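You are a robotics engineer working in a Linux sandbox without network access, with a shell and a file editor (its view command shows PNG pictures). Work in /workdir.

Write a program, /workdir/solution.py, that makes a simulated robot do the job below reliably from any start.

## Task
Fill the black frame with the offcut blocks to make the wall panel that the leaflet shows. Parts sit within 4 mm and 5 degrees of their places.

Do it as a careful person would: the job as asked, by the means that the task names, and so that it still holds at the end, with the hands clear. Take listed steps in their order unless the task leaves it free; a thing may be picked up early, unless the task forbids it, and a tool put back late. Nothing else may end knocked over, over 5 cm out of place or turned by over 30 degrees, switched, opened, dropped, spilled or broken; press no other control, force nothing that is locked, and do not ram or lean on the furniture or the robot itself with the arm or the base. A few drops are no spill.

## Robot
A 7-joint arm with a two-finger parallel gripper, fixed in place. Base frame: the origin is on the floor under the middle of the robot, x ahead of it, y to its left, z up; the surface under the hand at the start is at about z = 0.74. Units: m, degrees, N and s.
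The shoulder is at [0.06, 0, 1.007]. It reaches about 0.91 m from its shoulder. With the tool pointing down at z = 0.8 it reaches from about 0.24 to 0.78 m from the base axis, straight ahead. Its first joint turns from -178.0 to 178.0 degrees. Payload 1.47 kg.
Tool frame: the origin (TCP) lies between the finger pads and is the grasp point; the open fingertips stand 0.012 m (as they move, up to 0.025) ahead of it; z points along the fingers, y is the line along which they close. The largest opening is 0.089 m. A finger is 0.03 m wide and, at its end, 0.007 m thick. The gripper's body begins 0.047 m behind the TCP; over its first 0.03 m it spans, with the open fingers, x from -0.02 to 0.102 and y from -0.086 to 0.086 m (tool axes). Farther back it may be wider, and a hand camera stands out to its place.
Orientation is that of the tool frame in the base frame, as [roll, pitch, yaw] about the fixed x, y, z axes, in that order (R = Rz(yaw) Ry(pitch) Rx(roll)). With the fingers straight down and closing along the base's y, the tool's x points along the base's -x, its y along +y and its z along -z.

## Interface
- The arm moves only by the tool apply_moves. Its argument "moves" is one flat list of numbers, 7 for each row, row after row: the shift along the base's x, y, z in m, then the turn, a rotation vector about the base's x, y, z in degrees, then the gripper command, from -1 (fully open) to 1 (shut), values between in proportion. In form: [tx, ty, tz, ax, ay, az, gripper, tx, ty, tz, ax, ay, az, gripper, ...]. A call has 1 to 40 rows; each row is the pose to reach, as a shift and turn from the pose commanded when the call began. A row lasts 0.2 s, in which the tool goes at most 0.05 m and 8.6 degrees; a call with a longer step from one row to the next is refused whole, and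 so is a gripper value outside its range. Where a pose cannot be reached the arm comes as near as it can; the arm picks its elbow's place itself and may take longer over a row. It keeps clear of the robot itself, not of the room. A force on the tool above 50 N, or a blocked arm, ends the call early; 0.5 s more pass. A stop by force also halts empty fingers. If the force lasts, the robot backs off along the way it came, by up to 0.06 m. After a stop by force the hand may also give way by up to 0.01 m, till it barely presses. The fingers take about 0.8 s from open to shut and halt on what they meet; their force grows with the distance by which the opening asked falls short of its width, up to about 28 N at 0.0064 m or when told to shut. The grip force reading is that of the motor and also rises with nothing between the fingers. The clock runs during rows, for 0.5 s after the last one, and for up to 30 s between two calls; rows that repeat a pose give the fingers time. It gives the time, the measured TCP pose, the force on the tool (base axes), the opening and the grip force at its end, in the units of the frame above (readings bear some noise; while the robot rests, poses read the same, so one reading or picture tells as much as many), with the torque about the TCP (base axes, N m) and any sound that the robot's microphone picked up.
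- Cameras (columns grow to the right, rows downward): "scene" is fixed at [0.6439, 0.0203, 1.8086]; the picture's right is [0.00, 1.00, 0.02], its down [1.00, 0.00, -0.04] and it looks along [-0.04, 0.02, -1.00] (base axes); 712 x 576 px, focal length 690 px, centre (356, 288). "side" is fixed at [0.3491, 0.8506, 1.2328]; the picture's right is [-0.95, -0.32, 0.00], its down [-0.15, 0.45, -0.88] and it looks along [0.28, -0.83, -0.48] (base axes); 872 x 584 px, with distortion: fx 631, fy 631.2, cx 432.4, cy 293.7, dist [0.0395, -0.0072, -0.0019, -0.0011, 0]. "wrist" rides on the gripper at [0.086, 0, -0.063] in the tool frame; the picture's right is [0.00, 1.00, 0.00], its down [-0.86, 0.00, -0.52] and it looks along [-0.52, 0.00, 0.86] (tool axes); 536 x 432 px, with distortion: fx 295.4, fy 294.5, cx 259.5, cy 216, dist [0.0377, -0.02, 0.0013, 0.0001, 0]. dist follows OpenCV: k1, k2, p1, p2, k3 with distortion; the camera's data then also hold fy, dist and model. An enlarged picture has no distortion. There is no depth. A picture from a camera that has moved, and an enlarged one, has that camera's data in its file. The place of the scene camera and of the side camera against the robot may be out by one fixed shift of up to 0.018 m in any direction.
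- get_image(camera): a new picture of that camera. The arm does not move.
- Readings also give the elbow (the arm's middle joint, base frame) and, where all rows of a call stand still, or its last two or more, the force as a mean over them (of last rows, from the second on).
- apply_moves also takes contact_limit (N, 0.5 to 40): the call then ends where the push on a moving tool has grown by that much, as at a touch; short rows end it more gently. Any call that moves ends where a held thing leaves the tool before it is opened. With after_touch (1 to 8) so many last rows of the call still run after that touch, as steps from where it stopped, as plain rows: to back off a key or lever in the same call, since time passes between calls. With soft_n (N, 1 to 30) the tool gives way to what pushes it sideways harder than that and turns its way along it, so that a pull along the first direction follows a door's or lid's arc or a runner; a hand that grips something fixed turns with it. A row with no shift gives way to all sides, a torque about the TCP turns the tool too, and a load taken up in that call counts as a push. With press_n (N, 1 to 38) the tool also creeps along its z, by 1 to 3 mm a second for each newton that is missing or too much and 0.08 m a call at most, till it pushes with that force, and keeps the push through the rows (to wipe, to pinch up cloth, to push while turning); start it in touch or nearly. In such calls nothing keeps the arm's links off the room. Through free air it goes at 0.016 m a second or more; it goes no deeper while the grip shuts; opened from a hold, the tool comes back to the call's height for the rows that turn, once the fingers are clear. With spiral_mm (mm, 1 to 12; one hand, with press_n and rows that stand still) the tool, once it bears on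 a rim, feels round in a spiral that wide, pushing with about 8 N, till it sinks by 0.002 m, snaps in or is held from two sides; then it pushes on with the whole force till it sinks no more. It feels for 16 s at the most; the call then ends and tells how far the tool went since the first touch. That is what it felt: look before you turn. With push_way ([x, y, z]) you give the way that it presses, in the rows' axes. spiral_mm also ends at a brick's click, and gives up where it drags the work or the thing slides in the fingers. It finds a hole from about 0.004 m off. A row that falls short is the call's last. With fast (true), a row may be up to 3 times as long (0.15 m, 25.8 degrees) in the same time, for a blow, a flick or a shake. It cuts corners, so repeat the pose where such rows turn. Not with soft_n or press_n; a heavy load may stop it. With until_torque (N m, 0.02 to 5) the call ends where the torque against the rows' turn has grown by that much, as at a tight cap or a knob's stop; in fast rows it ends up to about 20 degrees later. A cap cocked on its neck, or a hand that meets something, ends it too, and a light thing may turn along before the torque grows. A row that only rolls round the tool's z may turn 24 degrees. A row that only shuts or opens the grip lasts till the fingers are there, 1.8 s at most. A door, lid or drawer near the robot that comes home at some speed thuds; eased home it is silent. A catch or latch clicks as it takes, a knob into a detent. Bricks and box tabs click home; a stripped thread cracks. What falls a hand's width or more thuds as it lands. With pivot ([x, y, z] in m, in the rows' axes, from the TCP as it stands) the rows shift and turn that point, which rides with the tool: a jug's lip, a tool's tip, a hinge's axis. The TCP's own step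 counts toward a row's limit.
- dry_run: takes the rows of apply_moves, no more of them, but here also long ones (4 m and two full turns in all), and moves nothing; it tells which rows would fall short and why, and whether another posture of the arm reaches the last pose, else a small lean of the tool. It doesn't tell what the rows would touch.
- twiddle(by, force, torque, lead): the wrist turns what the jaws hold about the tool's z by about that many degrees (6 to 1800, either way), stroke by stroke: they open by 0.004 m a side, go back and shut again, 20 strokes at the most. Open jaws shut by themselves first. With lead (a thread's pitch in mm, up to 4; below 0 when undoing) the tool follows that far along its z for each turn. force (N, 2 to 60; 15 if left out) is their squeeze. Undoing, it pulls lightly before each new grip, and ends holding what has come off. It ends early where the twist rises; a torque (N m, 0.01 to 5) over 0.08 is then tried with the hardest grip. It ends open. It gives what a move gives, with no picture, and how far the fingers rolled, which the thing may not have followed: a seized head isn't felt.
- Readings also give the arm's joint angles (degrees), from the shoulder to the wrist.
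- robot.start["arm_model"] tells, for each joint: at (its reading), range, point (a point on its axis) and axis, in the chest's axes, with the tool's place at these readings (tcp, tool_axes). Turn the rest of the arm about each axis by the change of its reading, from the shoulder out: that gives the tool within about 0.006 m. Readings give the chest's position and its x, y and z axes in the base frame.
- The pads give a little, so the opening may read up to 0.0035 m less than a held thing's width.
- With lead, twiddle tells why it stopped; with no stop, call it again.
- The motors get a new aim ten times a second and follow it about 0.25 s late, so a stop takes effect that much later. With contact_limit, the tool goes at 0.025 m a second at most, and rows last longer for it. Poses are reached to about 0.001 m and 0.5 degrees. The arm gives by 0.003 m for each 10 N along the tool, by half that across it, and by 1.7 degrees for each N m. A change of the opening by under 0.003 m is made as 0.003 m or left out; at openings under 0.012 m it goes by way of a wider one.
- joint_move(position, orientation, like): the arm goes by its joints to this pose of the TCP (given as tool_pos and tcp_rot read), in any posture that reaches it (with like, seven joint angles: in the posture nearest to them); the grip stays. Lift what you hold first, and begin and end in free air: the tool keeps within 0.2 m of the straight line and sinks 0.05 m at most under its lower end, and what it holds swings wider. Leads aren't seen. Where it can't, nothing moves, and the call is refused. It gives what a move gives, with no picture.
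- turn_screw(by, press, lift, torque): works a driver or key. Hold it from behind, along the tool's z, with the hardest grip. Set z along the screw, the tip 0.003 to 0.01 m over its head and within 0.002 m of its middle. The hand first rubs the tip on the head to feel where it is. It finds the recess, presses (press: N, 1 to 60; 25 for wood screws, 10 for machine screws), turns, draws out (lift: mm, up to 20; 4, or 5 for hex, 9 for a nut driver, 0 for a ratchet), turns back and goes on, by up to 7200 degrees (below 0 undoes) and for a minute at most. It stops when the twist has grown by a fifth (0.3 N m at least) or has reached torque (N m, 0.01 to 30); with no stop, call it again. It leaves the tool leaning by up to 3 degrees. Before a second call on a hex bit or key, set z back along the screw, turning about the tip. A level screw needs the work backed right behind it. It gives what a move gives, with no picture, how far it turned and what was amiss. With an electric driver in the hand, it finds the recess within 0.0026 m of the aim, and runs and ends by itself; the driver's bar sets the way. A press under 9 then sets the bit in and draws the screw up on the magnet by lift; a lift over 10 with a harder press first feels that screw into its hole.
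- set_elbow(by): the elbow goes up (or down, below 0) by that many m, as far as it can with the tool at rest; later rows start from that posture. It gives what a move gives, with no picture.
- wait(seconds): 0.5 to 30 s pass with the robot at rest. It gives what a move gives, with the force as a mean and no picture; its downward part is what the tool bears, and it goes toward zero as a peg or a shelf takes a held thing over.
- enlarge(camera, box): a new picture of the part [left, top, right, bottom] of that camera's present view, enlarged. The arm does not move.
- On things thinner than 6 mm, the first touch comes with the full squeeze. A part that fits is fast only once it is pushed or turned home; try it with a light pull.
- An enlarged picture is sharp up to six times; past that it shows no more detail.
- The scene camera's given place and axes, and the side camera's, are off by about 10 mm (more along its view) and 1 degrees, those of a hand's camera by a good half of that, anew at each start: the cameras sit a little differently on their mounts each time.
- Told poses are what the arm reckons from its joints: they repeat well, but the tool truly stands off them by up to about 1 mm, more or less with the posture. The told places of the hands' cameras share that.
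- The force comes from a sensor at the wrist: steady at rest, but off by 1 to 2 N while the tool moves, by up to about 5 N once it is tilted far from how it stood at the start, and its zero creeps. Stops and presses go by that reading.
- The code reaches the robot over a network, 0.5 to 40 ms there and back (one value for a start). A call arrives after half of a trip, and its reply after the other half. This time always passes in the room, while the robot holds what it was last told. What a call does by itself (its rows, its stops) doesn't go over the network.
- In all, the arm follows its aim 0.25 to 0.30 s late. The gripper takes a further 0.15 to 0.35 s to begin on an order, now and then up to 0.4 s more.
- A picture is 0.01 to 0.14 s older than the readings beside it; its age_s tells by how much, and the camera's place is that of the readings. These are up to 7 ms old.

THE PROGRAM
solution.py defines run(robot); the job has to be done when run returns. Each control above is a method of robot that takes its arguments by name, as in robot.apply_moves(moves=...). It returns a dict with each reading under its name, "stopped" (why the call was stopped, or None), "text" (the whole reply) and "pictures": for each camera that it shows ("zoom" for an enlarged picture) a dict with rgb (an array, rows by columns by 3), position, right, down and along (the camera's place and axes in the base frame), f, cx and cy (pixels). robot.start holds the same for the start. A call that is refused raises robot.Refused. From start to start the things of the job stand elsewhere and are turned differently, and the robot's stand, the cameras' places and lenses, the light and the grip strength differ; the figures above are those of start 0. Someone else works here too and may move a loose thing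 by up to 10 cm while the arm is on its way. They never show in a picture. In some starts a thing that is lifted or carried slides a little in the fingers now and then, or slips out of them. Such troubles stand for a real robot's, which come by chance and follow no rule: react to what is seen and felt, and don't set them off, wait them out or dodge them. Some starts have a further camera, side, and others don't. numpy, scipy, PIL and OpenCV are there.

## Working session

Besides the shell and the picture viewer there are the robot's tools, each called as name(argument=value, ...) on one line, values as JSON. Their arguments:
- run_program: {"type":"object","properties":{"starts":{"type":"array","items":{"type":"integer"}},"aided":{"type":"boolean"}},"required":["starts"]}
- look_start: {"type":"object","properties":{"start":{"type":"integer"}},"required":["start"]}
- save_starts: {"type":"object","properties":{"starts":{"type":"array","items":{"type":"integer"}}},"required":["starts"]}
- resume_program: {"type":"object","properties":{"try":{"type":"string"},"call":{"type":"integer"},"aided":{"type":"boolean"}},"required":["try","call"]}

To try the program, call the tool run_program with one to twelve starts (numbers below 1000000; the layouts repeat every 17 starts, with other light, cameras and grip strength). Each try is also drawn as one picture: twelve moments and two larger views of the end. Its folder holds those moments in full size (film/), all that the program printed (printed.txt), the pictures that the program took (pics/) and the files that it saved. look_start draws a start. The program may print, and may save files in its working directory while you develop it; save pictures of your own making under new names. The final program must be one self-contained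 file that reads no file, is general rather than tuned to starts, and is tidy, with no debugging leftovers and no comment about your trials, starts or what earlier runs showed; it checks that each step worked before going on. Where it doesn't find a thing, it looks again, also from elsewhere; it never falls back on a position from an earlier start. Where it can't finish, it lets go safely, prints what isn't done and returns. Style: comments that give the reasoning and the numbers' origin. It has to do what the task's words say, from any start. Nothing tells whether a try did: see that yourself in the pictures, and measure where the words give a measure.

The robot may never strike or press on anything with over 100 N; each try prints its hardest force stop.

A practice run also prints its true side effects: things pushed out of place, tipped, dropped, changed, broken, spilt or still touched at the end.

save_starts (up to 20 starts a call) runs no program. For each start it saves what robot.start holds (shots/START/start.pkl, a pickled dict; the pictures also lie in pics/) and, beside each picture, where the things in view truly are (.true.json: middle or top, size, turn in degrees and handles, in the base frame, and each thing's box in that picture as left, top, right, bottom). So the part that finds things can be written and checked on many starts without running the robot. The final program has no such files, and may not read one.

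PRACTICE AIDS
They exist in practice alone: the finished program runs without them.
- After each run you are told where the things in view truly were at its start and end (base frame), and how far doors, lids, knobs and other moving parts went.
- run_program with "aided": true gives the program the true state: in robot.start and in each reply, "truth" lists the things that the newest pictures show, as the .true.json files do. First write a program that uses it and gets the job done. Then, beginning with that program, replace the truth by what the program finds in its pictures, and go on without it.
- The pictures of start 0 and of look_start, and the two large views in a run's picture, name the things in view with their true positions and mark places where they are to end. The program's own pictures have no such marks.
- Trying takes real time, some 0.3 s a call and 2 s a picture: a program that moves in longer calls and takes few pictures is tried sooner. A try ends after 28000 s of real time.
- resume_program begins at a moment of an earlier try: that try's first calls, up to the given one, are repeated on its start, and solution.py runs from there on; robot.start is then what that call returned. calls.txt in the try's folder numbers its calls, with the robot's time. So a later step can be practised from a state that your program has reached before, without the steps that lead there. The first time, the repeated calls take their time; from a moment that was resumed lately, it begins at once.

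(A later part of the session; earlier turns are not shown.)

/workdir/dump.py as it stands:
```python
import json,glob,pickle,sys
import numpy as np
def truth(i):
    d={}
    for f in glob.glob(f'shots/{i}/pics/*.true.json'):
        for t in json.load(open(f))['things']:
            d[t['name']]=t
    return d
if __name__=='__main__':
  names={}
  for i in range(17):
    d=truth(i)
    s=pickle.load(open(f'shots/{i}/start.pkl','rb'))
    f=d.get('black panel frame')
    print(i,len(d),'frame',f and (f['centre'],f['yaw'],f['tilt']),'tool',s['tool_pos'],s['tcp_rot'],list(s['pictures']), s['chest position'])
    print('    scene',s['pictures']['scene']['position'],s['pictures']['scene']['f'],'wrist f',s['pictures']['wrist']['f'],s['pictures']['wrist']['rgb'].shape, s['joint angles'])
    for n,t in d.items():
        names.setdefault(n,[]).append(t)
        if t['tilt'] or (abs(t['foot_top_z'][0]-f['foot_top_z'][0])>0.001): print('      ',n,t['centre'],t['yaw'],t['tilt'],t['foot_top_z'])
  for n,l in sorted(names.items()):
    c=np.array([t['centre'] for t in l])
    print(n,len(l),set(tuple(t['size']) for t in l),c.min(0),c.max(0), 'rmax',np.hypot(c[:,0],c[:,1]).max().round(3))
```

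```bash
cd /workdir && sed -n 321,620p parts/60_job*; cat dev/tail.py; cat dev/r26.py
```

```text
        ways = [(0.8, -UP * slide) for slide in (0, 0.004, 0.008)]
        ways += [(0.55, block.T[:3, across[:2].argmin()] * side * k * 0.007) for k in range(1, 9) for side in (-1, 1)]
        for enough, guess in [(enough, block.carried_by(pose(way))) for enough, way in ways]:
            if rating < enough:
                (guess,), _ = fit([view], [guess], [spread], COARSE)
                block, rating = max((block, rating), (guess, guess.rating([view], [])), key=lambda pair: pair[1])
        view.held = [block]
        note("in hand", rating, block.carried_by(np.linalg.inv(view.tool)).centre[1] * 1000, block.carried_by(np.linalg.inv(view.tool)), self.held)
        if rating < 0.45:
            return False
        # The pads centre every block alike, so the median of all its sideways places is the best.
        self.held = block.carried_by(np.linalg.inv(view.tool))
        self.off_centre.append(self.held.centre[1])
        self.held.T[1, 3] = np.median(self.off_centre)
        return True

    def tool_for(self, T):
        """The tool pose that puts the held block at T, with the camera toward T's x if it holds it plainly."""
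        flip = level_pose((0, 0, 0), 0 if self.held.T[0, 0] > 0 else np.pi)
        return T @ flip @ np.linalg.inv(self.held.T)

    def height_over(self, level):
        return self.held.carried_by(self.arm.T).corners()[:, 2].min() - level

    def release(self):
        """Let go and lift the fingers clear; gives the block as it was left."""
        block = self.held.carried_by(self.arm.T)
        self.arm.set_opening(self.grasp.width + 0.010)
        self.held = None
        self.arm.move(self.raised(backed_off(self.arm.aim, HOVER)), 0.015)
        return block

    def free_place(self, taken):
        """The nearest pose on the mat where the held block can be set down, and then taken plainly."""
        scene, others, here = self.scene, self.blocks() + taken, self.arm.T
        spots = Ground(*scene.area, 0.015).points(TABLE + MAT + 0.01).reshape(-1, 3)
        room = np.min([thing.distance(spots) for thing in others + [scene.frame]], axis=0)
        spots = spots[(room > WIDTH / 2 + 0.012) & (scene.mat.distance(spots - UP * 0.01) < 0.001)]
        along = yaw_of(scene.mat.T) + np.arange(8) * np.pi / 4
        for spot, yaw in sorted(itertools.product(spots, along), key=lambda way: math.dist(way[0], here[:3, 3])
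                                + 0.03 * abs(wrap(way[1] - yaw_of(here)))):
            block = lying(spot[:2], yaw, TABLE + MAT, *self.held.size[::2])
            on_mat = np.all(np.abs(to_local(scene.mat.T, block.corners())[:, :2]) < scene.mat.size[:2] / 2 - 0.005)
            if on_mat and is_clear([block], others + [scene.frame], 0.012):
                T = self.tool_for(block.T)
                if (self.can_work(T, self.grasp.opening, others) and self.can_pass(self.raised(backed_off(T, HOVER)))
                        and self.can_pass(self.raised(T)) and self.choose_grasp(block, others, plain=True)):
                    return block.T
        raise Trouble("there is no free place on the mat")

    def set_aside(self, *taken):
        """Lay the held block flat on a free part of the mat, outside the given boxes; gives the block."""
        self.travel(self.arm.aim)
        self.see_held(self.camera.take(self.held))
        taken = list(taken)
        for _ in range(5):
            place = self.free_place(taken)
            self.travel(self.tool_for(place))
            seen = self.see_held(self.camera.take(self.held))
            self.travel(self.tool_for(place))
            self.arm.feel(shifted(self.tool_for(place), -UP * 0.006), slow=0.016)
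            note("aside", self.height_over(TABLE + MAT) * 1000, place[:3, 3] * 1000)
            if self.height_over(TABLE + MAT) < (0.004 if seen else 0.008):
                block = self.release()
                return lying(block.centre[:2], yaw_of(block.T), TABLE + MAT, *block.size[::2])
            taken.append(Box(place, self.held.size + (0.03, 0.03, 0)))   # something has been put there
        raise Trouble("there is no free place on the mat")

    def row_start(self, row):
        """The end (-1 or 1 along the frame's x) from which a row is filled.

        The camera must be on that side, to see the joint, and the last joint allows only some headings.
        """
        frame = self.scene.frame.T
        places = [frame @ pose((x, row_middle(row), 0.03)) for x in (-0.12, 0.12)]

        def strain(end):
            heading = yaw_of(frame) + (np.pi if end < 0 else 0)
            return max(abs(twist_and_lean(tool_down(T[:3, 3], heading))[0]) for T in places)

        begun = [np.sign(piece.x) for piece in self.pieces if piece.row == row and self.is_done(piece)
                 and abs(piece.x) + piece.length / 2 > ROW_UNITS * UNIT / 2 - 0.001]
        return begun[0] if len(begun) == 1 else min((-1, 1), key=strain)

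    def beside(self, piece, side):
        """The piece next to this one toward an end of the row, or None at the rim."""
        joint = piece.x + side * piece.length / 2
        return next((other for other in self.pieces if other.row == piece.row
                     and abs(other.x - side * other.length / 2 - joint) < 0.001), None)

    def limit(self, piece, side):
        """How far toward an end of the row the piece's middle can go (along the frame's x), or None."""
        other = self.beside(piece, side)
        if other is None:
            return side * (INSIDE[0] - piece.length) / 2
        if self.is_done(other):
            return to_local(self.scene.frame.T, other.block.centre)[0] - side * (other.length + piece.length) / 2
        return None

    def seat(self, piece, end):
        """Where the block comes down, and how far it is pushed toward the row's start before it goes in.

        A row has 2 mm to spare.  Each block comes down clear of the last and pushes the row up
        against the rim, so that all the spare room is left for the row's last block.
        """
        back, front = self.limit(piece, end), self.limit(piece, -end)
        if back is None:
            x, push = piece.x, 0.0
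        elif self.beside(piece, -end) and front is not None:   # a gap between two blocks
            x, push = (back + front) / 2, 0.0
        elif self.beside(piece, end) is None:
            x, push = back - end * 0.002, 0.0
        else:
            x, push = back - end * 0.0025, 0.0035 + max(0.0, end * (piece.x - back) + 0.001)
        T = self.seated(piece, x, piece.y, self.held.size[2]).T
        return nudged(T, (0, 0, 0, 0, 0, np.pi if end < 0 else 0)), push

    def see_frame(self, view):
        """Measure the frame in a close view; gives whether the view also tells its place along the rows."""
        (frame,), doubt = fit([view], [self.scene.frame], [Frame.NUDGED], COARSE[1:], self.blocks())
        share = agreement(frame.edges([view], 0.0015, self.blocks()), 0.0008)
        note("frame", share, doubt[0][[0, 1, 5]] * 1000, frame, self.scene.frame)
        if share < 0.4:
            raise Trouble("the frame is no longer where it was")
        self.move_frame(Frame(shifted(frame.T, UP * (self.scene.frame.centre - frame.centre)), frame.size))
        return doubt[0, 0] < 0.0008

    def see_place(self, view, piece, end):
        """Measure the piece's channel, and the block or the rim that it is to lie against."""
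        rim_shows, other = self.see_frame(view), self.beside(piece, end)
        if other and self.is_done(other):
            block, rating = other.block.refit([view], self.blocks(but=other), COARSE[2:])
            note("neighbour", rating, block, other.block)
            other.block = block
            if rating < 0.4 or not self.is_done(other):
                raise Trouble(f"{other} is no longer in its place")
        elif not rim_shows:
            raise Trouble("the frame is no longer where it was")

    def line_up(self, piece, end):
        """Bring the held block over its place by sight; False where it sits too badly in the fingers."""
        for _ in range(3):
            self.travel(self.tool_for(self.seat(piece, end)[0]))
            view = self.camera.take(self.held)
            if not self.see_held(view) or abs(self.held.centre[0]) > 0.012:
                return False
            self.see_place(view, piece, end)
            T = self.tool_for(self.seat(piece, end)[0])
            if not self.can_work(T, WIDTH + 0.010, self.blocks(), margin=-0.002):
                return False
            miss = np.linalg.inv(T) @ self.arm.T
            if np.linalg.norm(miss[:2, 3]) < 0.005 and np.linalg.norm(turn_of(miss[:3, :3])) < np.radians(3):
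                break
        return True

    def lower_in(self, piece, end, aside):
        """Lower the held block into its channel; False where it comes to rest on something else."""
        arm, (seat, push) = self.arm, self.seat(piece, end)
        T, way = self.tool_for(nudged(seat, (0, aside, 0, 0, 0, 0))), seat[:3, 0]
        arm.move(shifted(T, UP * (arm.aim[2, 3] - T[2, 3])))
        if not arm.feel(shifted(T, UP * (DEPTH + 0.003)), slow=0.008):
            note("blocked", self.height_over(top_of(self.scene.floor)) * 1000, arm.force)
            return False
        if push:   # the arm is soft sideways, some 1.5 N a millimetre, so a little too far does no harm
            arm.move(shifted(T, UP * (DEPTH + 0.003) + way * push), 0.0016)
            note("pushed", push * 1000, arm.force, to_local(seat, self.held.carried_by(arm.T).centre) * 1000)
        # With 8 N the block's bevel slides off a rib that it meets.
        arm.feel(shifted(T, way * max(0.0, push - 0.0007) - UP * 0.0025), limit=8.0, slow=0.02)
        note("down", self.height_over(top_of(self.scene.floor)) * 1000, arm.force, to_local(seat, self.held.carried_by(arm.T).centre) * 1000)
        return self.holding() and self.height_over(top_of(self.scene.floor)) < 0.0025

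    def place(self, piece, end):
        """Set the held block into its place; False where it sits too badly in the fingers for that."""
        for aside in (0, 0.0012, -0.0012, 0.0024, -0.0024):   # the channel leaves 1 mm to either side
            if not self.line_up(piece, end):
                return False
            if self.lower_in(piece, end, aside):
                block = self.release()
                x = to_local(self.scene.frame.T, block.centre)[0]
                self.check_placed(piece, self.seated(piece, x, piece.y, block.size[2]))
                return True
            note("again")
        raise Trouble(f"{piece} does not go into its place")

    def check_placed(self, piece, block):
        view, piece.block = self.camera.take(), block
        self.see_frame(view)
        piece.block, rating = piece.block.refit([view], self.blocks(but=piece), COARSE[2:])
        note("placed", rating, (to_local(self.scene.frame.T, piece.block.centre)[:2] - (piece.x, piece.y)) * 1000,
             np.degrees(wrap(yaw_of(piece.block.T) - yaw_of(self.scene.frame.T), np.pi)))
        if rating < 0.4 or not self.is_done(piece):
            raise Trouble(f"{piece} did not stay in its place")

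    # ---- the whole

    def left(self):
        return [piece for piece in self.pieces if not self.is_done(piece)]

    def in_the_way(self):
        """The piece whose block lies highest on the frame or on another block, or None."""
        def covers(piece):
            below = Box(shifted(piece.block.T, -UP * 0.005), piece.block.size - (0.006, 0.006, 0))
            return not is_clear([below], self.blocks(but=piece) + [self.scene.frame], 0)

        return max((piece for piece in self.left() if piece.block and covers(piece)), key=lambda piece: top_of(piece.block), default=None)

    def next_piece(self):
        """Thin rows first, as the leaflet says, each from its start; gives the piece and that end."""
        row = min(self.left(), key=lambda piece: (not piece.thin, piece.row)).row
        end = self.row_start(row)
        return max((piece for piece in self.left() if piece.row == row), key=lambda piece: piece.x * end), end

    def make_room(self, piece):
        """Where other blocks leave no way to take hold of a piece's block, set those aside."""
        block = piece.block
        if self.choose_grasp(block, self.blocks(but=piece)):
            return
        laid = [other.block for other in self.pieces if self.is_done(other)]
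        grasp = self.choose_grasp(block, self.strays + laid) or self.choose_grasp(block, self.strays)
        for other in self.pieces if grasp else ():
            if other is not piece and other.block and not self.is_free(block, grasp, [other.block]):
                note("room", str(other))
                self.pick(other, 0.0)
                other.block = self.set_aside(Box(block.T, block.size + (0.2, 0.2, 0)))

    def lay_next(self):
        """Move one block: into its place if it is due and can be held plainly, else aside."""
        due, end = self.next_piece()
        piece = self.in_the_way() or due
        if piece.block is None:
            raise Trouble(f"{piece} is not to be seen")
        note("lay", str(piece), end)
        self.straighten_up()
        self.make_room(piece)
        frame = self.scene.frame
        self.pick(piece, wrap(yaw_of(frame.T) + (np.pi if end < 0 else 0) - azimuth(frame.centre)))
        if not (piece is due and self.grasp.plain and self.place(piece, end)):
            piece.block = self.set_aside()

    def free_hand(self):
        """After a setback: lay down what is held, and lift the open hand well clear."""
        arm = self.arm
        arm.set_opening(arm.opening)   # time for the fingers to close, if the block has gone
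        if self.holding():
            try:
                self.set_aside()
            except Trouble:
                if self.holding():   # wherever it is, lower it till it rests on something
                    arm.feel(shifted(arm.aim, -UP * self.height_over(TABLE)))
        self.held = None
        arm.set_opening(max(arm.opening, arm.width + 0.012, WIDTH + 0.010))
        arm.move(shifted(backed_off(arm.aim, 0.03), UP * max(0.0, TABLE + 0.11 - arm.aim[2, 3])), 0.015)

    def build(self):
        """Survey, lay the thin rows, survey, lay the thick rows, survey; a setback costs a further round."""
        most, idle = 0, 0
        for variant in itertools.count():
            try:
                self.survey(variant)
                if not self.left():
                    return
                thin = self.next_piece()[0].thin
                for _ in range(2 * len(self.pieces)):
                    if any(piece.thin == thin for piece in self.left()):
                        self.lay_next()
            except Trouble as trouble:
                print(f"Setback: {trouble}.")
                self.free_hand()
            laid = len(self.pieces) - len(self.left())
            most, idle = max(most, laid), 0 if laid > most else idle + 1
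            if idle >= PATIENCE:
                return


def run(robot):
    job = Job(robot)
    try:
        job.build()
    except robot.Refused as refusal:
        print(f"The robot refused a call: {refusal}")
        job.free_hand()
    if not job.pieces:
        print("Not done: the frame or the leaflet was not found, so no block has been laid.")
    for piece in job.left():
        print(f"Not done: {piece}.")


# ---- dev only
import pickle, time, traceback
np.set_printoptions(precision=2, suppress=True, linewidth=170)
_S = {"views": [], "t0": time.time(), "calls": 0, "job": None, "sim": 0}
def _fmt(x):
    if isinstance(x, (float, np.floating)): return "%.3f" % x if abs(x) < 0.1 else "%.2f" % x
    return str(x)
def note(tag, *a):
    a = list(a)
    if len(a) >= 2 and isinstance(a[-1], Box) and isinstance(a[-2], Box):
        D = np.linalg.inv(a[-1].T) @ a[-2].T
        a[-2:] = ["d", D[:3, 3] * 1000, np.degrees(turn_of(D[:3, :3])), "t%.1f" % (a[-2].size[2] * 1000)]
    elif a and isinstance(a[-1], Box):
        a[-1:] = [a[-1].centre * 1000]
    if tag == "stock":
        j = a[0]
        a = ["mount", j.camera.mount.error * 1000, "frame", j.scene.frame.centre * 1000, np.degrees(yaw_of(j.scene.frame.T)), j.scene.frame.size * 1000,
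             "missing", [str(p) for p in j.pieces if not p.block], "strays", [(b.centre * 1000).round().tolist() + [b.size[0]] for b in j.strays],
             "leaning", [(round(p.length * 1000), round(np.degrees(tilt_of(p.block.T)))) for p in j.pieces if p.block and not p.block.flat],
             "".join("n" if p.thin else "K" for p in j.pieces)]
    _S["log"].write("%5.0f %5.0f v%-3d %s %s\n" % (time.time() - _S["t0"], _S["sim"], len(_S["views"]) - 1, tag, " ".join(_fmt(x) for x in a))); _S["log"].flush()
_take, _read, _init, _run, _tinit = Camera.take, Arm.read, Job.__init__, run, Trouble.__init__
def _take2(self, *a, **k):
    v = _take(self, *a, **k); j = _S["job"]
    state = None if j.scene is None else dict(frame=(j.scene.frame.T, j.scene.frame.size), mat=(j.scene.mat.T, j.scene.mat.size), board=j.scene.board.T,
        blocks=[p.block and (p.block.T.copy(), p.block.size) for p in j.pieces], held=j.held and (j.held.T.copy(), j.held.size))
    _S["views"].append(dict(png=cv2.imencode(".png", v.rgb)[1], told=v.told, f=v.f, middle=v.middle, tool=v.tool, width=self.arm.width, mount=self.mount.error.copy(), state=state))
    return v
def _read2(self, reply):
    _read(self, reply); _S["sim"] = reply["time"]
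    if self.stopped and "as much as was asked" not in str(self.stopped): note("STOP", self.stopped, np.degrees(self.joints).round())
def _init2(self, robot): _S["job"] = self; _init(self, robot)
def _tinit2(self, *a): _tinit(self, *a); note("TROUBLE", *a)
Camera.take, Arm.read, Job.__init__, Trouble.__init__ = _take2, _read2, _init2, _tinit2
def run(robot):
    _S.update(views=[], t0=time.time(), log=open("log.txt", "w"))
    try:
        _run(robot)
    except Exception:
        note("CRASH", traceback.format_exc()); print(traceback.format_exc()[-600:])
    j = _S["job"]
    note("end", sum(j.is_done(p) for p in j.pieces))
    pickle.dump(dict(views=_S["views"], mount=j.camera.mount.error, pieces=[(p.row, p.first, round(p.length / UNIT), p.thin, p.colour) for p in j.pieces]), open("views.pkl", "wb"))
exec(open('dev/lib.py').read())
def note(t,*a): print(t,a[0])
R=Replay('runs/016_start27'); j=dry_job(R,99,27); j.scene.board=Box(nudged(j.scene.board.T,(0,0,.0015,0,0,0)),BOARD.size); p=j.pieces[4]; t=time.time()
g=j.choose_grasp(p.block,j.blocks(but=p)); print(g and (g.cost,g.opening),time.time()-t)
for i in (28,29,30):
    j=dry_job(R,i,27); j.off_centre=[]; j.grasp=Grasp(j.held,0); t=time.time(); print(j.see_held(R.view(i)),j.held.centre,time.time()-t)
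```

```bash
cd /workdir && cat dev/lib.py dev/show.sh dev/f.sh dev/r24.py; dev/f.sh runs/016_start27 25 50 | cut -c1-220
```

```text
import glob,pickle,time,sys,re,json
sys.path.insert(0,'/workdir')
for _f in sorted(glob.glob('/workdir/parts/*.py')): exec(compile(open(_f).read(),_f,'exec'))
from dump import truth
np.set_printoptions(precision=3,suppress=True,linewidth=170)
def load(path):
    S,m=pickle.load(open(path,'rb')); mount=Mount(); V={}
    for tag,T,w,p in S: V.setdefault(tag,[]).append(View(p,mount,T,w))
    return V,mount
def datasets(): return [(int(re.search(r'start(\d+)',p).group(1)),p) for p in sorted(glob.glob('/workdir/runs/00[89]_start*/shots.pkl'))]
def draw(view,boxes,scale=1,col=(0,255,0)):
    im=cv2.resize(view.rgb[:,:,::-1].copy(),None,fx=scale,fy=scale,interpolation=cv2.INTER_CUBIC)
    for b in boxes:
        p,w,k=box_edges(b,view.eye,0.0015,0.003)
        for u,kk in zip(view.project(p),k):
            if kk==1 and abs(u).max()<5000: cv2.circle(im,tuple(((u+.5)*scale).astype(int)),0,col,-1)
    return im
def tile(ims,cols,name='pics/sheet.png'):
    ims=list(ims)
    while len(ims)%cols: ims.append(ims[0]*0)
    cv2.imwrite(name,np.vstack([np.hstack(ims[k:k+cols]) for k in range(0,len(ims),cols)]))
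def note(*a): pass
class Replay:
    def __init__(self,path):
        self.d=d=pickle.load(open(path+'/views.pkl','rb')); self.mount=Mount(); self.mount.correct(d['mount']); self.n=len(d['views'])
        self.pieces=[Piece(*p) for p in d['pieces']]
    def view(self,i):
        s=self.d['views'][i]; T=s['told']; st=s['state']
        p=dict(rgb=cv2.imdecode(s['png'],1),position=T[:3,3],right=T[:3,0],down=T[:3,1],along=T[:3,2],f=s['f'],cx=s['middle'][0]+.5,cy=s['middle'][1]+.5)
        return View(p,self.mount,s['tool'],s['width'],Block(*st['held']) if st and st['held'] else None)
    def views(self,a,b): return [self.view(i) for i in range(a,b)]
    def job(self,i):
        st=self.d['views'][i]['state']; j=Job.__new__(Job); j.pieces=self.pieces; j.strays=[]; j.tint=None; j.held=st['held'] and Block(*st['held'])
        j.scene=Scene(Box(*st['mat']),Frame(*st['frame']),Box(st['board'],BOARD.size))
        for p,b in zip(j.pieces,st['blocks']): p.block=b and Block(*b)
        return j
def crop(v,b,others=(),reach=.0015,half=66,scale=3):
    c=v.project(b.centre); M=np.float32([[scale,0,(half-c[0])*scale],[0,scale,(half-c[1])*scale]])
    im=cv2.warpAffine(v.rgb[:,:,::-1],M,(int(2*half*scale),)*2,flags=cv2.INTER_CUBIC)
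    im=(255*(im/255.)**.7).astype(np.uint8)
    e=b.edges([v],reach,others)[0]
    for p,q,k,h in zip(v.project(e.points),v.project(e.points+e.normals*e.offset[:,None]),e.prior,e.hits(.0008)):
        if k==1:
            cv2.circle(im,tuple(((p-c+half)*scale).astype(int)),2,(0,255,0) if h>.6 else (0,0,255),-1)
            cv2.line(im,tuple(((p-c+half)*scale).astype(int)),tuple(((q-c+half)*scale).astype(int)),(255,0,255))
    if hasattr(b,'rating'): cv2.putText(im,'%.2f'%b.rating([v],others),(5,20),0,.7,(0,255,255),2)
    return im
def overlay(v,things,others=(),reach=.0015,scale=2,gamma=.6):
    im=cv2.resize(v.rgb[:,:,::-1].copy(),None,fx=scale,fy=scale,interpolation=cv2.INTER_CUBIC); im=(255*(im/255.)**gamma).astype(np.uint8)
    for b in things:
        for e in b.edges([v],reach,[o for o in others if o is not b]):
            for p,q,k,h in zip(v.project(e.points),v.project(e.points+e.normals*e.offset[:,None]*5),e.prior,e.hits(.0008)):
                if k==1:
                    a,c=(tuple(((u+.5)*scale).astype(int)) for u in (p,q))
                    cv2.line(im,a,c,(255,0,255)); cv2.circle(im,a,2,(0,255,0) if h>.6 else (0,0,255),-1)
    return im
def dry_job(R,i,start=0):
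    j=R.job(i); st=pickle.load(open(f'/workdir/shots/{start%17}/start.pkl','rb'))
    class Rob: pass
    r=Rob(); r.start=st; j.arm=Arm(r); s=R.d['views'][i]; j.arm.T=s['tool']; j.arm.aim=s['tool'].copy(); j.arm.width=j.arm.opening=s['width']; j.camera=Camera.__new__(Camera); j.camera.mount=R.mount
    return j
#!/bin/sh
# short digest of run logs
for d in "$@"; do echo "== $d"; grep -E " (room|stock|TROUBLE|STOP|CRASH|aside|again|end) |Error" $d/log.txt | sed -e 's/ mm from the left//g; s/ mm block of//g; s/ nnnnKKKKnnnKKKKnnnn//; s/mount \[[^]]*\]//; s/  */ /g' | cut -c1-${W:-200}; done
#!/bin/sh
awk -v a=$2 -v b=$3 '{v=substr($3,2)+0} v>=a&&v<=b' runs/$1/log.txt | sed -e 's/ mm from the left//g; s/ mm block of//g; s/  */ /g' | cut -d' ' -f3- | cut -c1-${W:-130}
exec(open('dev/lib.py').read())
R=Replay('runs/'+sys.argv[1]); ims=[]
for i in map(int,sys.argv[2:]):
    im=R.view(i).rgb[:,:,::-1].copy(); im=cv2.resize(im,(480,int(480*im.shape[0]/im.shape[1]))); im=(255*(im/255.)**.7).astype(np.uint8); cv2.putText(im,str(i),(5,20),0,.7,(0,255,255),2); ims.append(im)
tile(ims,3)awk: fatal: cannot open file `runs/runs/016_start27/log.txt' for reading: No such file or directory
```

run_program(starts=[44,22,24])

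```text
start 44: the program ran to its end; ended at 868 s after 517 calls; force stops 0; side effects: none; picture: runs/017_start44/film.png
truly, at the start (base frame, m): black panel frame middle [0.573, 0.08, 0.76], turned -90.0 degrees; long thin oak block middle [0.591, 0.318, 0.76], turned 127.0 degrees; short thin walnut block middle [0.504, 0.494, 0.761], turned 115.0 degrees; medium thin grey block middle [0.468, -0.252, 0.76], turned -91.0 degrees; medium thin red block middle [0.468, -0.146, 0.761], turned -89.0 degrees; short thick red block middle [0.749, -0.178, 0.755], turned 6.0 degrees; longest thick maple block middle [0.669, -0.17, 0.768], turned -91.0 degrees; medium thick walnut block middle [0.535, -0.252, 0.767], turned -91.0 degrees; short thick cherry block middle [0.769, 0.38, 0.756], turned 137.0 degrees; longest thin grey block middle [0.365, -0.168, 0.759], turned 75.0 degrees; medium thin cherry block middle [0.535, -0.146, 0.761], turned -91.0 degrees; long thin maple block middle [0.669, 0.4, 0.76], turned -92.0 degrees; long thick walnut block middle [0.602, -0.24, 0.768], turned -88.0 degrees; short thick maple block middle [0.468, 0.294, 0.767], turned -89.0 degrees; long thick red block middle [0.468, 0.4, 0.767], turned -88.0 degrees; short thick grey block middle [0.359, 0.106, 0.765], turned -154.0 degrees
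truly, at the end (base frame, m): black panel frame middle [0.573, 0.081, 0.76], turned -90.0 degrees; long thin oak block middle [0.641, 0.179, 0.769], turned 90.0 degrees; short thin walnut block middle [0.641, 0.107, 0.77], turned 90.0 degrees; medium thin grey block middle [0.641, 0.047, 0.769], turned -90.0 degrees; medium thin red block middle [0.64, -0.026, 0.77], turned -90.0 degrees; short thick red block middle [0.601, 0.202, 0.776], turned 90.0 degrees; longest thick maple block middle [0.601, 0.118, 0.777], turned -90.0 degrees; medium thick walnut block middle [0.601, 0.021, 0.776], turned -90.0 degrees; short thick cherry block middle [0.662, 0.385, 0.768], turned 129.0 degrees; longest thin grey block middle [0.561, 0.167, 0.769], turned 90.0 degrees; medium thin cherry block middle [0.56, 0.071, 0.77], turned -90.0 degrees; long thin maple block middle [0.561, -0.013, 0.769], turned -90.0 degrees; long thick walnut block middle [0.521, 0.179, 0.777], turned -90.0 degrees; short thick maple block middle [0.521, 0.107, 0.776], turned -90.0 degrees; long thick red block middle [0.521, 0.035, 0.776], turned -90.0 degrees; short thick grey block middle [0.521, -0.038, 0.777], turned -90.0 degrees
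Setback: the arm stopped on its way (stopped in row 6: the held thing left the tool; the commanded pose is now the measured one).
Setback: the arm stopped on its way (stopped in row 6: the held thing left the tool; the commanded pose is now the measured one).
Setback: the arm stopped on its way (None).

start 22: the program ran to its end; ended at 648 s after 385 calls; force stops 0; side effects: none; picture: runs/017_start22/film.png
truly, at the start (base frame, m): black panel frame middle [0.494, -0.011, 0.76], turned -88.0 degrees; long thin oak block middle [0.552, 0.218, 0.76], turned -90.0 degrees; short thin walnut block middle [0.531, 0.314, 0.761], turned 90.0 degrees; medium thin grey block middle [0.418, -0.352, 0.76], turned -91.0 degrees; medium thin red block middle [0.633, -0.381, 0.761], turned -39.0 degrees; short thick red block middle [0.677, -0.268, 0.755], turned 179.0 degrees; longest thick maple block middle [0.619, -0.27, 0.768], turned -91.0 degrees; medium thick walnut block middle [0.485, -0.352, 0.767], turned -91.0 degrees; short thick cherry block middle [0.691, 0.242, 0.756], turned -40.0 degrees; longest thin grey block middle [0.331, -0.394, 0.76], turned -54.0 degrees; medium thin cherry block middle [0.485, -0.246, 0.761], turned -91.0 degrees; long thin maple block middle [0.615, 0.359, 0.76], turned -107.0 degrees; long thick walnut block middle [0.552, -0.34, 0.768], turned -88.0 degrees; short thick maple block middle [0.418, 0.194, 0.767], turned -89.0 degrees; long thick red block middle [0.418, 0.3, 0.767], turned -88.0 degrees; short thick grey block middle [0.327, -0.242, 0.768], turned 27.0 degrees
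truly, at the end (base frame, m): black panel frame middle [0.494, -0.013, 0.76], turned -88.0 degrees; long thin oak block middle [0.558, 0.084, 0.769], turned -88.0 degrees; short thin walnut block middle [0.561, 0.012, 0.77], turned 92.0 degrees; medium thin grey block middle [0.563, -0.048, 0.769], turned -88.0 degrees; medium thin red block middle [0.565, -0.12, 0.77], turned -88.0 degrees; short thick red block middle [0.517, 0.107, 0.776], turned -88.0 degrees; longest thick maple block middle [0.52, 0.023, 0.777], turned -88.0 degrees; medium thick walnut block middle [0.524, -0.073, 0.776], turned -88.0 degrees; short thick cherry block middle [0.526, -0.133, 0.777], turned 92.0 degrees; longest thin grey block middle [0.479, 0.07, 0.769], turned -88.0 degrees; medium thin cherry block middle [0.481, -0.026, 0.77], turned -88.0 degrees; long thin maple block middle [0.485, -0.11, 0.769], turned -88.0 degrees; long thick walnut block middle [0.439, 0.08, 0.777], turned -88.0 degrees; short thick maple block middle [0.44, 0.008, 0.776], turned -88.0 degrees; long thick red block middle [0.443, -0.064, 0.776], turned -88.0 degrees; short thick grey block middle [0.446, -0.136, 0.777], turned 92.0 degrees

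start 24: the program ran to its end; ended at 741 s after 432 calls; force stops 0; side effects: none; picture: runs/017_start24/film.png
truly, at the start (base frame, m): black panel frame middle [0.573, 0.03, 0.76], turned -90.0 degrees; long thin oak block middle [0.602, 0.268, 0.76], turned -90.0 degrees; short thin walnut block middle [0.554, 0.375, 0.761], turned 123.0 degrees; medium thin grey block middle [0.468, -0.302, 0.76], turned -91.0 degrees; medium thin red block middle [0.468, -0.196, 0.761], turned -89.0 degrees; short thick red block middle [0.749, -0.273, 0.755], turned 54.0 degrees; longest thick maple block middle [0.669, -0.22, 0.768], turned -91.0 degrees; medium thick walnut block middle [0.535, -0.302, 0.767], turned -91.0 degrees; short thick cherry block middle [0.744, 0.338, 0.756], turned 130.0 degrees; longest thin grey block middle [0.401, -0.302, 0.76], turned -92.0 degrees; medium thin cherry block middle [0.535, -0.196, 0.761], turned -91.0 degrees; long thin maple block middle [0.669, 0.35, 0.76], turned -92.0 degrees; long thick walnut block middle [0.602, -0.29, 0.768], turned -88.0 degrees; short thick maple block middle [0.402, 0.007, 0.767], turned 115.0 degrees; long thick red block middle [0.468, 0.35, 0.767], turned -88.0 degrees; short thick grey block middle [0.399, -0.08, 0.768], turned -48.0 degrees
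truly, at the end (base frame, m): black panel frame middle [0.573, 0.03, 0.76], turned -90.0 degrees; long thin oak block middle [0.64, 0.128, 0.769], turned -90.0 degrees; short thin walnut block middle [0.64, 0.056, 0.77], turned 90.0 degrees; medium thin grey block middle [0.64, -0.004, 0.769], turned -90.0 degrees; medium thin red block middle [0.64, -0.076, 0.77], turned -90.0 degrees; short thick red block middle [0.6, 0.152, 0.776], turned 90.0 degrees; longest thick maple block middle [0.6, 0.068, 0.777], turned -90.0 degrees; medium thick walnut block middle [0.6, -0.028, 0.776], turned -90.0 degrees; short thick cherry block middle [0.6, -0.089, 0.777], turned 90.0 degrees; longest thin grey block middle [0.56, 0.116, 0.769], turned -90.0 degrees; medium thin cherry block middle [0.56, 0.02, 0.77], turned -90.0 degrees; long thin maple block middle [0.561, -0.064, 0.769], turned -90.0 degrees; long thick walnut block middle [0.521, 0.128, 0.777], turned -90.0 degrees; short thick maple block middle [0.52, 0.056, 0.776], turned 90.0 degrees; long thick red block middle [0.52, -0.016, 0.776], turned -90.0 degrees; short thick grey block middle [0.52, -0.088, 0.777], turned -90.0 degrees
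Setback: the arm stopped on its way (stopped in row 10: the held thing left the tool; the commanded pose is now the measured one).
```

```bash
cd /workdir; W=220 dev/show.sh runs/017_start44 runs/017_start22 runs/017_start24; cat runs/017_start44/printed.txt; tail -20 runs/017_start44/log.txt | cut -c1-200
```

```text
== runs/017_start44
 76 71 v23 stock frame [560.98 81.28 760. ] -89.92 [312.93 220.93 16. ] missing [] strays [] leaning [(120, 21), (48, 20)]
 186 214 v38 aside 0.051 [ 405.98 -170.72 760.34]
 227 277 v45 STOP stopped in row 6: the held thing left the tool; the commanded pose is now the measured one [ 23. 60. 16. 50. -6. 66. -55.]
 227 277 v45 TROUBLE the arm stopped on its way (stopped in row 6: the held thing left the tool; the commanded pose is now the measured one)
 258 319 v59 stock frame [561.04 81.72 760. ] -89.80 [312.93 220.93 16. ] missing [] strays [] leaning [(48, 20)]
 277 347 v62 aside -0.66 [660.98 384.28 760.41]
 405 509 v91 stock frame [561.01 82.31 760. ] -89.90 [312.93 220.93 16. ] missing [] strays [] leaning [(48, 19)]
 451 572 v98 STOP stopped in row 6: the held thing left the tool; the commanded pose is now the measured one [ -31. 19. 7. 112. -3. 49. -112.]
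 451 572 v98 TROUBLE the arm stopped on its way (stopped in row 6: the held thing left the tool; the commanded pose is now the measured one)
 480 615 v112 stock frame [561.11 82.01 760. ] -89.95 [312.93 220.93 16. ] missing [] strays [] leaning [(48, 20)]
 515 662 v117 TROUBLE the arm stopped on its way (None)
 523 670 v119 STOP stopped in row 9: the held thing left the tool; the commanded pose is now the measured one [ 41. 59. 2. 57. -36. 67. -78.]
 523 670 v119 aside 18.43 [660.98 384.28 768. ]
 525 672 v120 TROUBLE a block slipped from the fingers
 556 715 v134 stock frame [561.21 82.02 760. ] -89.91 [312.93 220.93 16. ] missing [] strays [] leaning [(48, 20)]
 641 803 v146 aside 0.62 [405.98 114.28 768. ]
 682 868 v163 stock frame [561.06 82.35 760. ] -89.91 [312.93 220.93 16. ] missing [] strays [] leaning []
 682 868 v163 end 19
== runs/017_start22
 81 72 v23 stock frame [480.56 -13.03 760. ] -88.05 [313.27 221.27 16. ] missing [] strays [] leaning []
 337 390 v70 stock frame [480.75 -14.1 760. ] -88.08 [313.27 221.27 16. ] missing [] strays [] leaning []
 415 484 v82 aside 2.11 [ 612.56 -337.03 767.24]
 546 648 v111 stock frame [480.78 -14.35 760. ] -88.11 [313.27 221.27 16. ] missing [] strays [] leaning []
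 546 648 v111 end 19
== runs/017_start24
 123 71 v23 stock frame [558.9 29.88 760. ] -89.97 [313.02 221.02 16. ] missing [] strays [] leaning []
 293 299 v48 STOP stopped in row 10: the held thing left the tool; the commanded pose is now the measured one [ -4. 8. 18. 132. -4. 40. -74.]
 293 299 v48 TROUBLE the arm stopped on its way (stopped in row 10: the held thing left the tool; the commanded pose is now the measured one)
 336 341 v62 stock frame [558.97 29.5 760. ] -89.94 [313.02 221.02 16. ] missing [] strays [] leaning [(96, 28)]
 428 469 v85 stock frame [558.99 30. 760. ] -89.94 [313.02 221.02 16. ] missing [] strays [] leaning []
 441 491 v88 aside 0.37 [ 658.9 -361.12 767.22]
 511 586 v100 aside 0.61 [658.9 343.88 768. ]
 655 741 v129 stock frame [559.01 30.01 760. ] -89.93 [313.02 221.02 16. ] missing [] strays [] leaning []
 655 741 v129 end 19
Setback: the arm stopped on its way (stopped in row 6: the held thing left the tool; the commanded pose is now the measured one).
Setback: the arm stopped on its way (stopped in row 6: the held thing left the tool; the commanded pose is now the measured one).
Setback: the arm stopped on its way (None).
  625   785 v143 lay the thick 48 mm block of row 4, 240 mm from the left -1.00
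  628   788 v144 look 0.83 d [0.17 0.01 0.07] [-0.2   0.02 -0.25] t32.0
  632   794 v144 held 0.036 0.35 [ 0.02  0.   25.27]
  634   796 v145 in hand 0.75 -0.023 d [0.42 0.02 0.1 ] [ 0.   -0.13  0.  ] t32.0
  636   798 v146 in hand 0.68 0.65 d [-0.17  0.12  0.46] [ 0.   -0.11  0.  ] t32.0
  641   803 v146 aside 0.62 [405.98 114.28 768.  ]
  643   807 v146 lay the thick 48 mm block of row 4, 240 mm from the left -1.00
  645   808 v147 look 0.77 d [-0.94  0.07  0.  ] [-0.   -0.   -0.19] t32.0
  648   814 v147 held 0.036 0.000 [-0.16  0.   28.6 ]
  651   817 v148 in hand 0.78 0.83 d [ 0.48 -0.83  0.74] [-0.   -0.07 -0.  ] t32.0
  651   817 v148 frame 0.84 [0.77 0.58 5.21] d [-0.09 -0.06 -0.07] [-0.    0.   -0.02] t16.0
  651   817 v148 neighbour 0.70 d [-0.47 -0.1   0.02] [ 0.   -0.   -0.06] t30.6
  655   822 v148 pushed 3.50 [-0.4 -2.  -0.5] [ 3.19 -0.46  9.64]
  659   825 v148 down 0.68 [ 0.1 -0.9  0.7] [ 3.09 -0.16  0.74]
  661   828 v149 frame 0.85 [0.69 0.53 4.99] d [ 0.06  0.09 -0.12] [-0.   -0.   -0.03] t16.0
  661   828 v149 placed 0.84 [-1.57  0.25] 0.027
  681   868 v163 known the thick 48 mm block of row 2, 240 mm from the left 0.40 0.46 d [0.05 0.62 0.01] [-0.   -0.   -0.03] t31.0
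  682   868 v163 colours [0.06 0.04 0.01 0.03 0.07 0.01 0.03 0.29 0.07 0.04 0.03 0.04 0.02 0.03 0.01 0.02 0.04 0.03 0.01]
  682   868 v163 stock mount [  0.33  -0.97 -12.99   5.8    0.15   5.54] frame [561.06  82.35 760.  ] -89.91 [312.93 220.93  16.  ] missing [] strays [] leaning [] nnnnKKKKnnnKKKKnnnn
  682   868 v163 end 19
```

View /workdir/runs/017_start44/film.png

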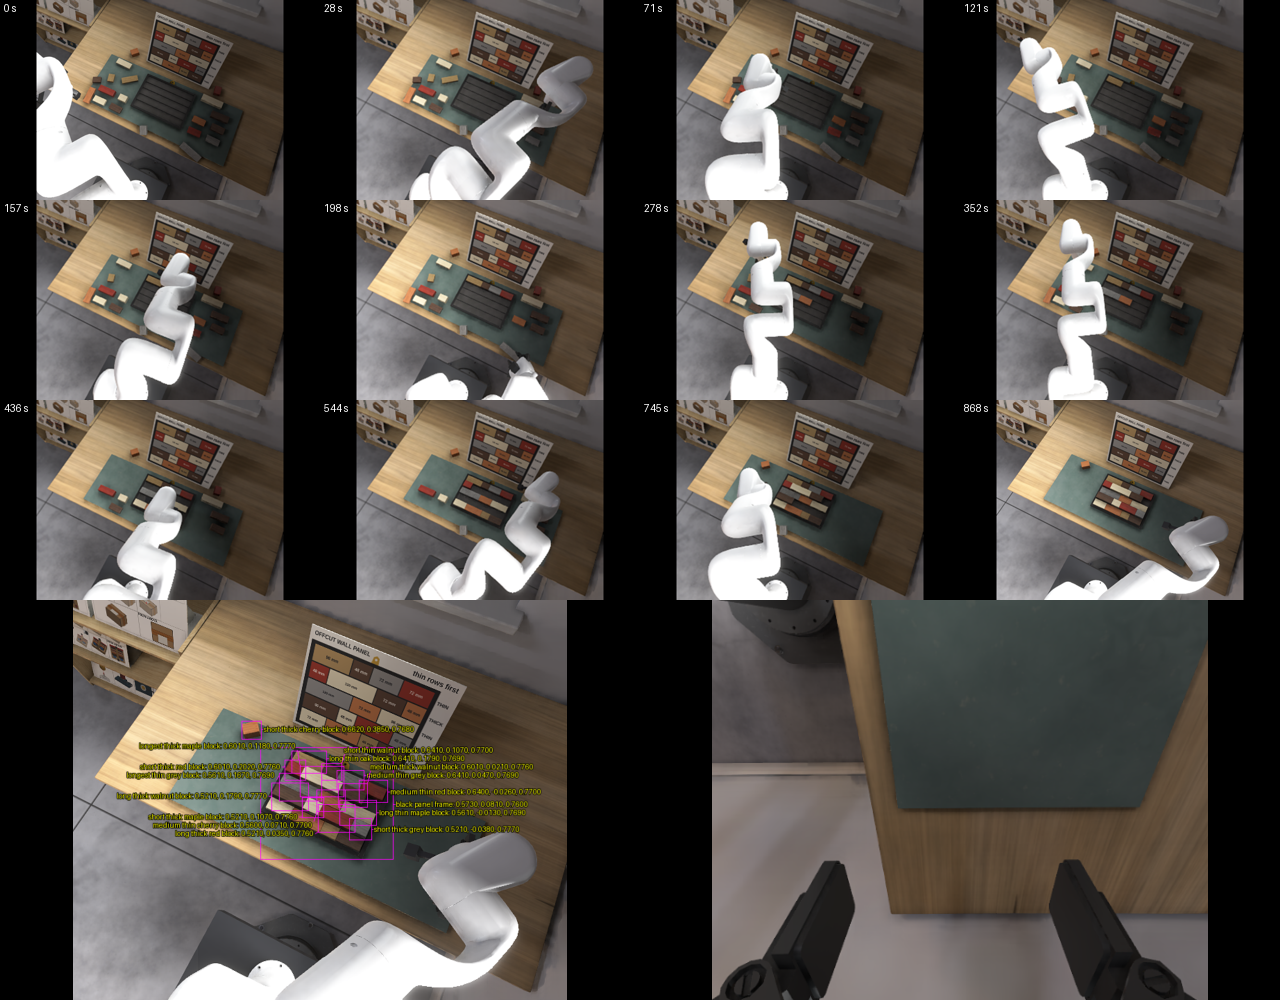

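```bash
cd /workdir && W=200 dev/f.sh 017_start44 113 135; grep -h " known " runs/01[4-7]_*/log.txt | sed -e 's/ mm from the left//g; s/ mm block of//g; s/  */ /g' | cut -d' ' -f4- | cut -c1-90
```

```text
624 v113 look 0.81 d [-0.25 0.02 -0.07] [0. 0. 0.37] t30.6
630 v113 held 0.036 0.000 [-0.69 -0. 29.92]
634 v114 in hand 0.83 0.80 d [ 0.72 -0.8 0.11] [ 0. -0.38 -0. ] t30.6
634 v114 frame 0.89 [0.8 0.25 3.3 ] d [ 0.14 -0.06 -0.27] [0. 0. 0.11] t16.0
634 v114 neighbour 0.70 d [-0.02 -0.15 0. ] [ 0. -0. -0.01] t32.0
640 v114 pushed 4.02 [-0.3 -0.3 -0.8] [ 3.47 -0.14 10.62]
642 v114 down -0.026 [-1.3 -0.6 3.1] [ 2.97 -0.24 0.12]
645 v115 frame 0.88 [0.71 0.24 3.36] d [ 0.32 0.16 -0.23] [ 0. 0. -0.] t16.0
645 v115 placed 0.86 [-0.72 0.48] 0.026
645 v115 lay the thick 48 row 2, 240 -1.00
651 v116 look 0.71 d [-1.36 -0.51 -0.11] [-0. -0. -0.33] t31.8
654 v117 look 0.80 d [2.69 0.47 0.11] [0. 0. 0.02] t32.0
660 v117 held 0.037 1.50 [ 4.04 -0. 30.51]
662 v117 TROUBLE the arm stopped on its way (None)
665 v118 in hand 0.72 -0.29 d [-1.2 0.29 1.71] [ 0. -0.17 0. ] t32.0
666 v119 in hand 0.73 -0.070 d [-0.14 0.87 0.21] [ 0. -0.08 0. ] t32.0
670 v119 STOP stopped in row 9: the held thing left the tool; the commanded pose is now the measured one [ 41. 59. 2. 57. -36. 67. -78.]
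670 v119 aside 18.43 [660.98 384.28 768. ]
672 v120 TROUBLE a block slipped from the fingers
715 v134 colours [0.07 0.05 0.01 0.03 0.05 0.03 0.04 0.27 0.05 0.04 0.04 0.05 0.06 0.05 0.03 0.02 0.05 0.03 0.01]
715 v134 stock mount [ 0.33 -0.97 -12.99 5.8 0.15 5.54] frame [561.21 82.02 760. ] -89.91 [312.93 220.93 16. ] missing [] strays [] leaning [(48, 20)] nnnnKKKKnnnKKKKnnnn
715 v134 lay the thick 96 row 4, 0 -1
720 v135 look 0.82 d [-0.22 -0.12 0. ] [0. 0. 0.11] t32.0
725 v135 held 0.036 0.000 [ 0.11 -0. 29.2 ]
v47 known the thin 48 row 1, 96 0.35 0.52 d [0.86 0.01 0. ] [-0. -0. -0.03] t18.0
v81 known the thin 72 row 1, 144 0.55 0.68 d [-0.2 -0.23 -0.05] [-0. -0. -0.01] t16.9
v81 known the thin 72 row 1, 216 0.35 0.50 d [ 1.06 0.48 -0. ] [-0. -0. -0.02] t18.0
v101 known the thin 72 row 3, 120 0.35 0.51 d [ 0.96 -0.17 0. ] [-0. -0. 0.07] t18.0
v133 known the thin 48 row 1, 96 0.35 0.51 d [ 0.46 -0.18 0. ] [ 0. 0. -0.02] t18.0
v133 known the thin 72 row 1, 216 0.35 0.50 d [-0.14 -0.01 -0.04] [-0. -0. 0.05] t17.9
v133 known the thin 72 row 3, 120 0.35 0.46 d [-1.76 0.18 -0.01] [-0. -0. -0.01] t18.0
v153 known the thin 72 row 1, 216 0.35 0.50 d [ 0.16 0.13 -0.03] [-0. -0. 0.] t17.9
v153 known the thin 72 row 3, 120 0.35 0.48 d [-0.23 0.16 0.01] [-0. -0. -0.08] t18.0
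v188 known the thick 48 row 2, 240 0.35 0.49 d [-0.52 0.61 0. ] [-0. -0. 0.] t32.0
v188 known the thin 72 row 3, 120 0.35 0.48 d [0.04 0.61 0. ] [ 0. -0. 0.12] t18.0
v51 known the thin 72 row 3, 120 0.50 0.42 d [-0.99 1. -0.14] [-0. 0. -0.62] t16.3
v93 known the thin 72 row 3, 120 0.50 0.36 d [-1.31 0.78 -0.1 ] [ 0. 0. -0.17] t16.2
v111 known the thin 48 row 1, 96 0.40 0.46 d [ 0.12 -0.05 0.01] [0. 0. 0.03] t18.0
v163 known the thick 48 row 2, 240 0.40 0.46 d [0.05 0.62 0.01] [-0. -0. -0.03] t31.0
```

```bash
cd /workdir && python3 dev/r24.py 017_start44 116 117 118 119 120 124 125 131 132
```

```text
(no output)
```

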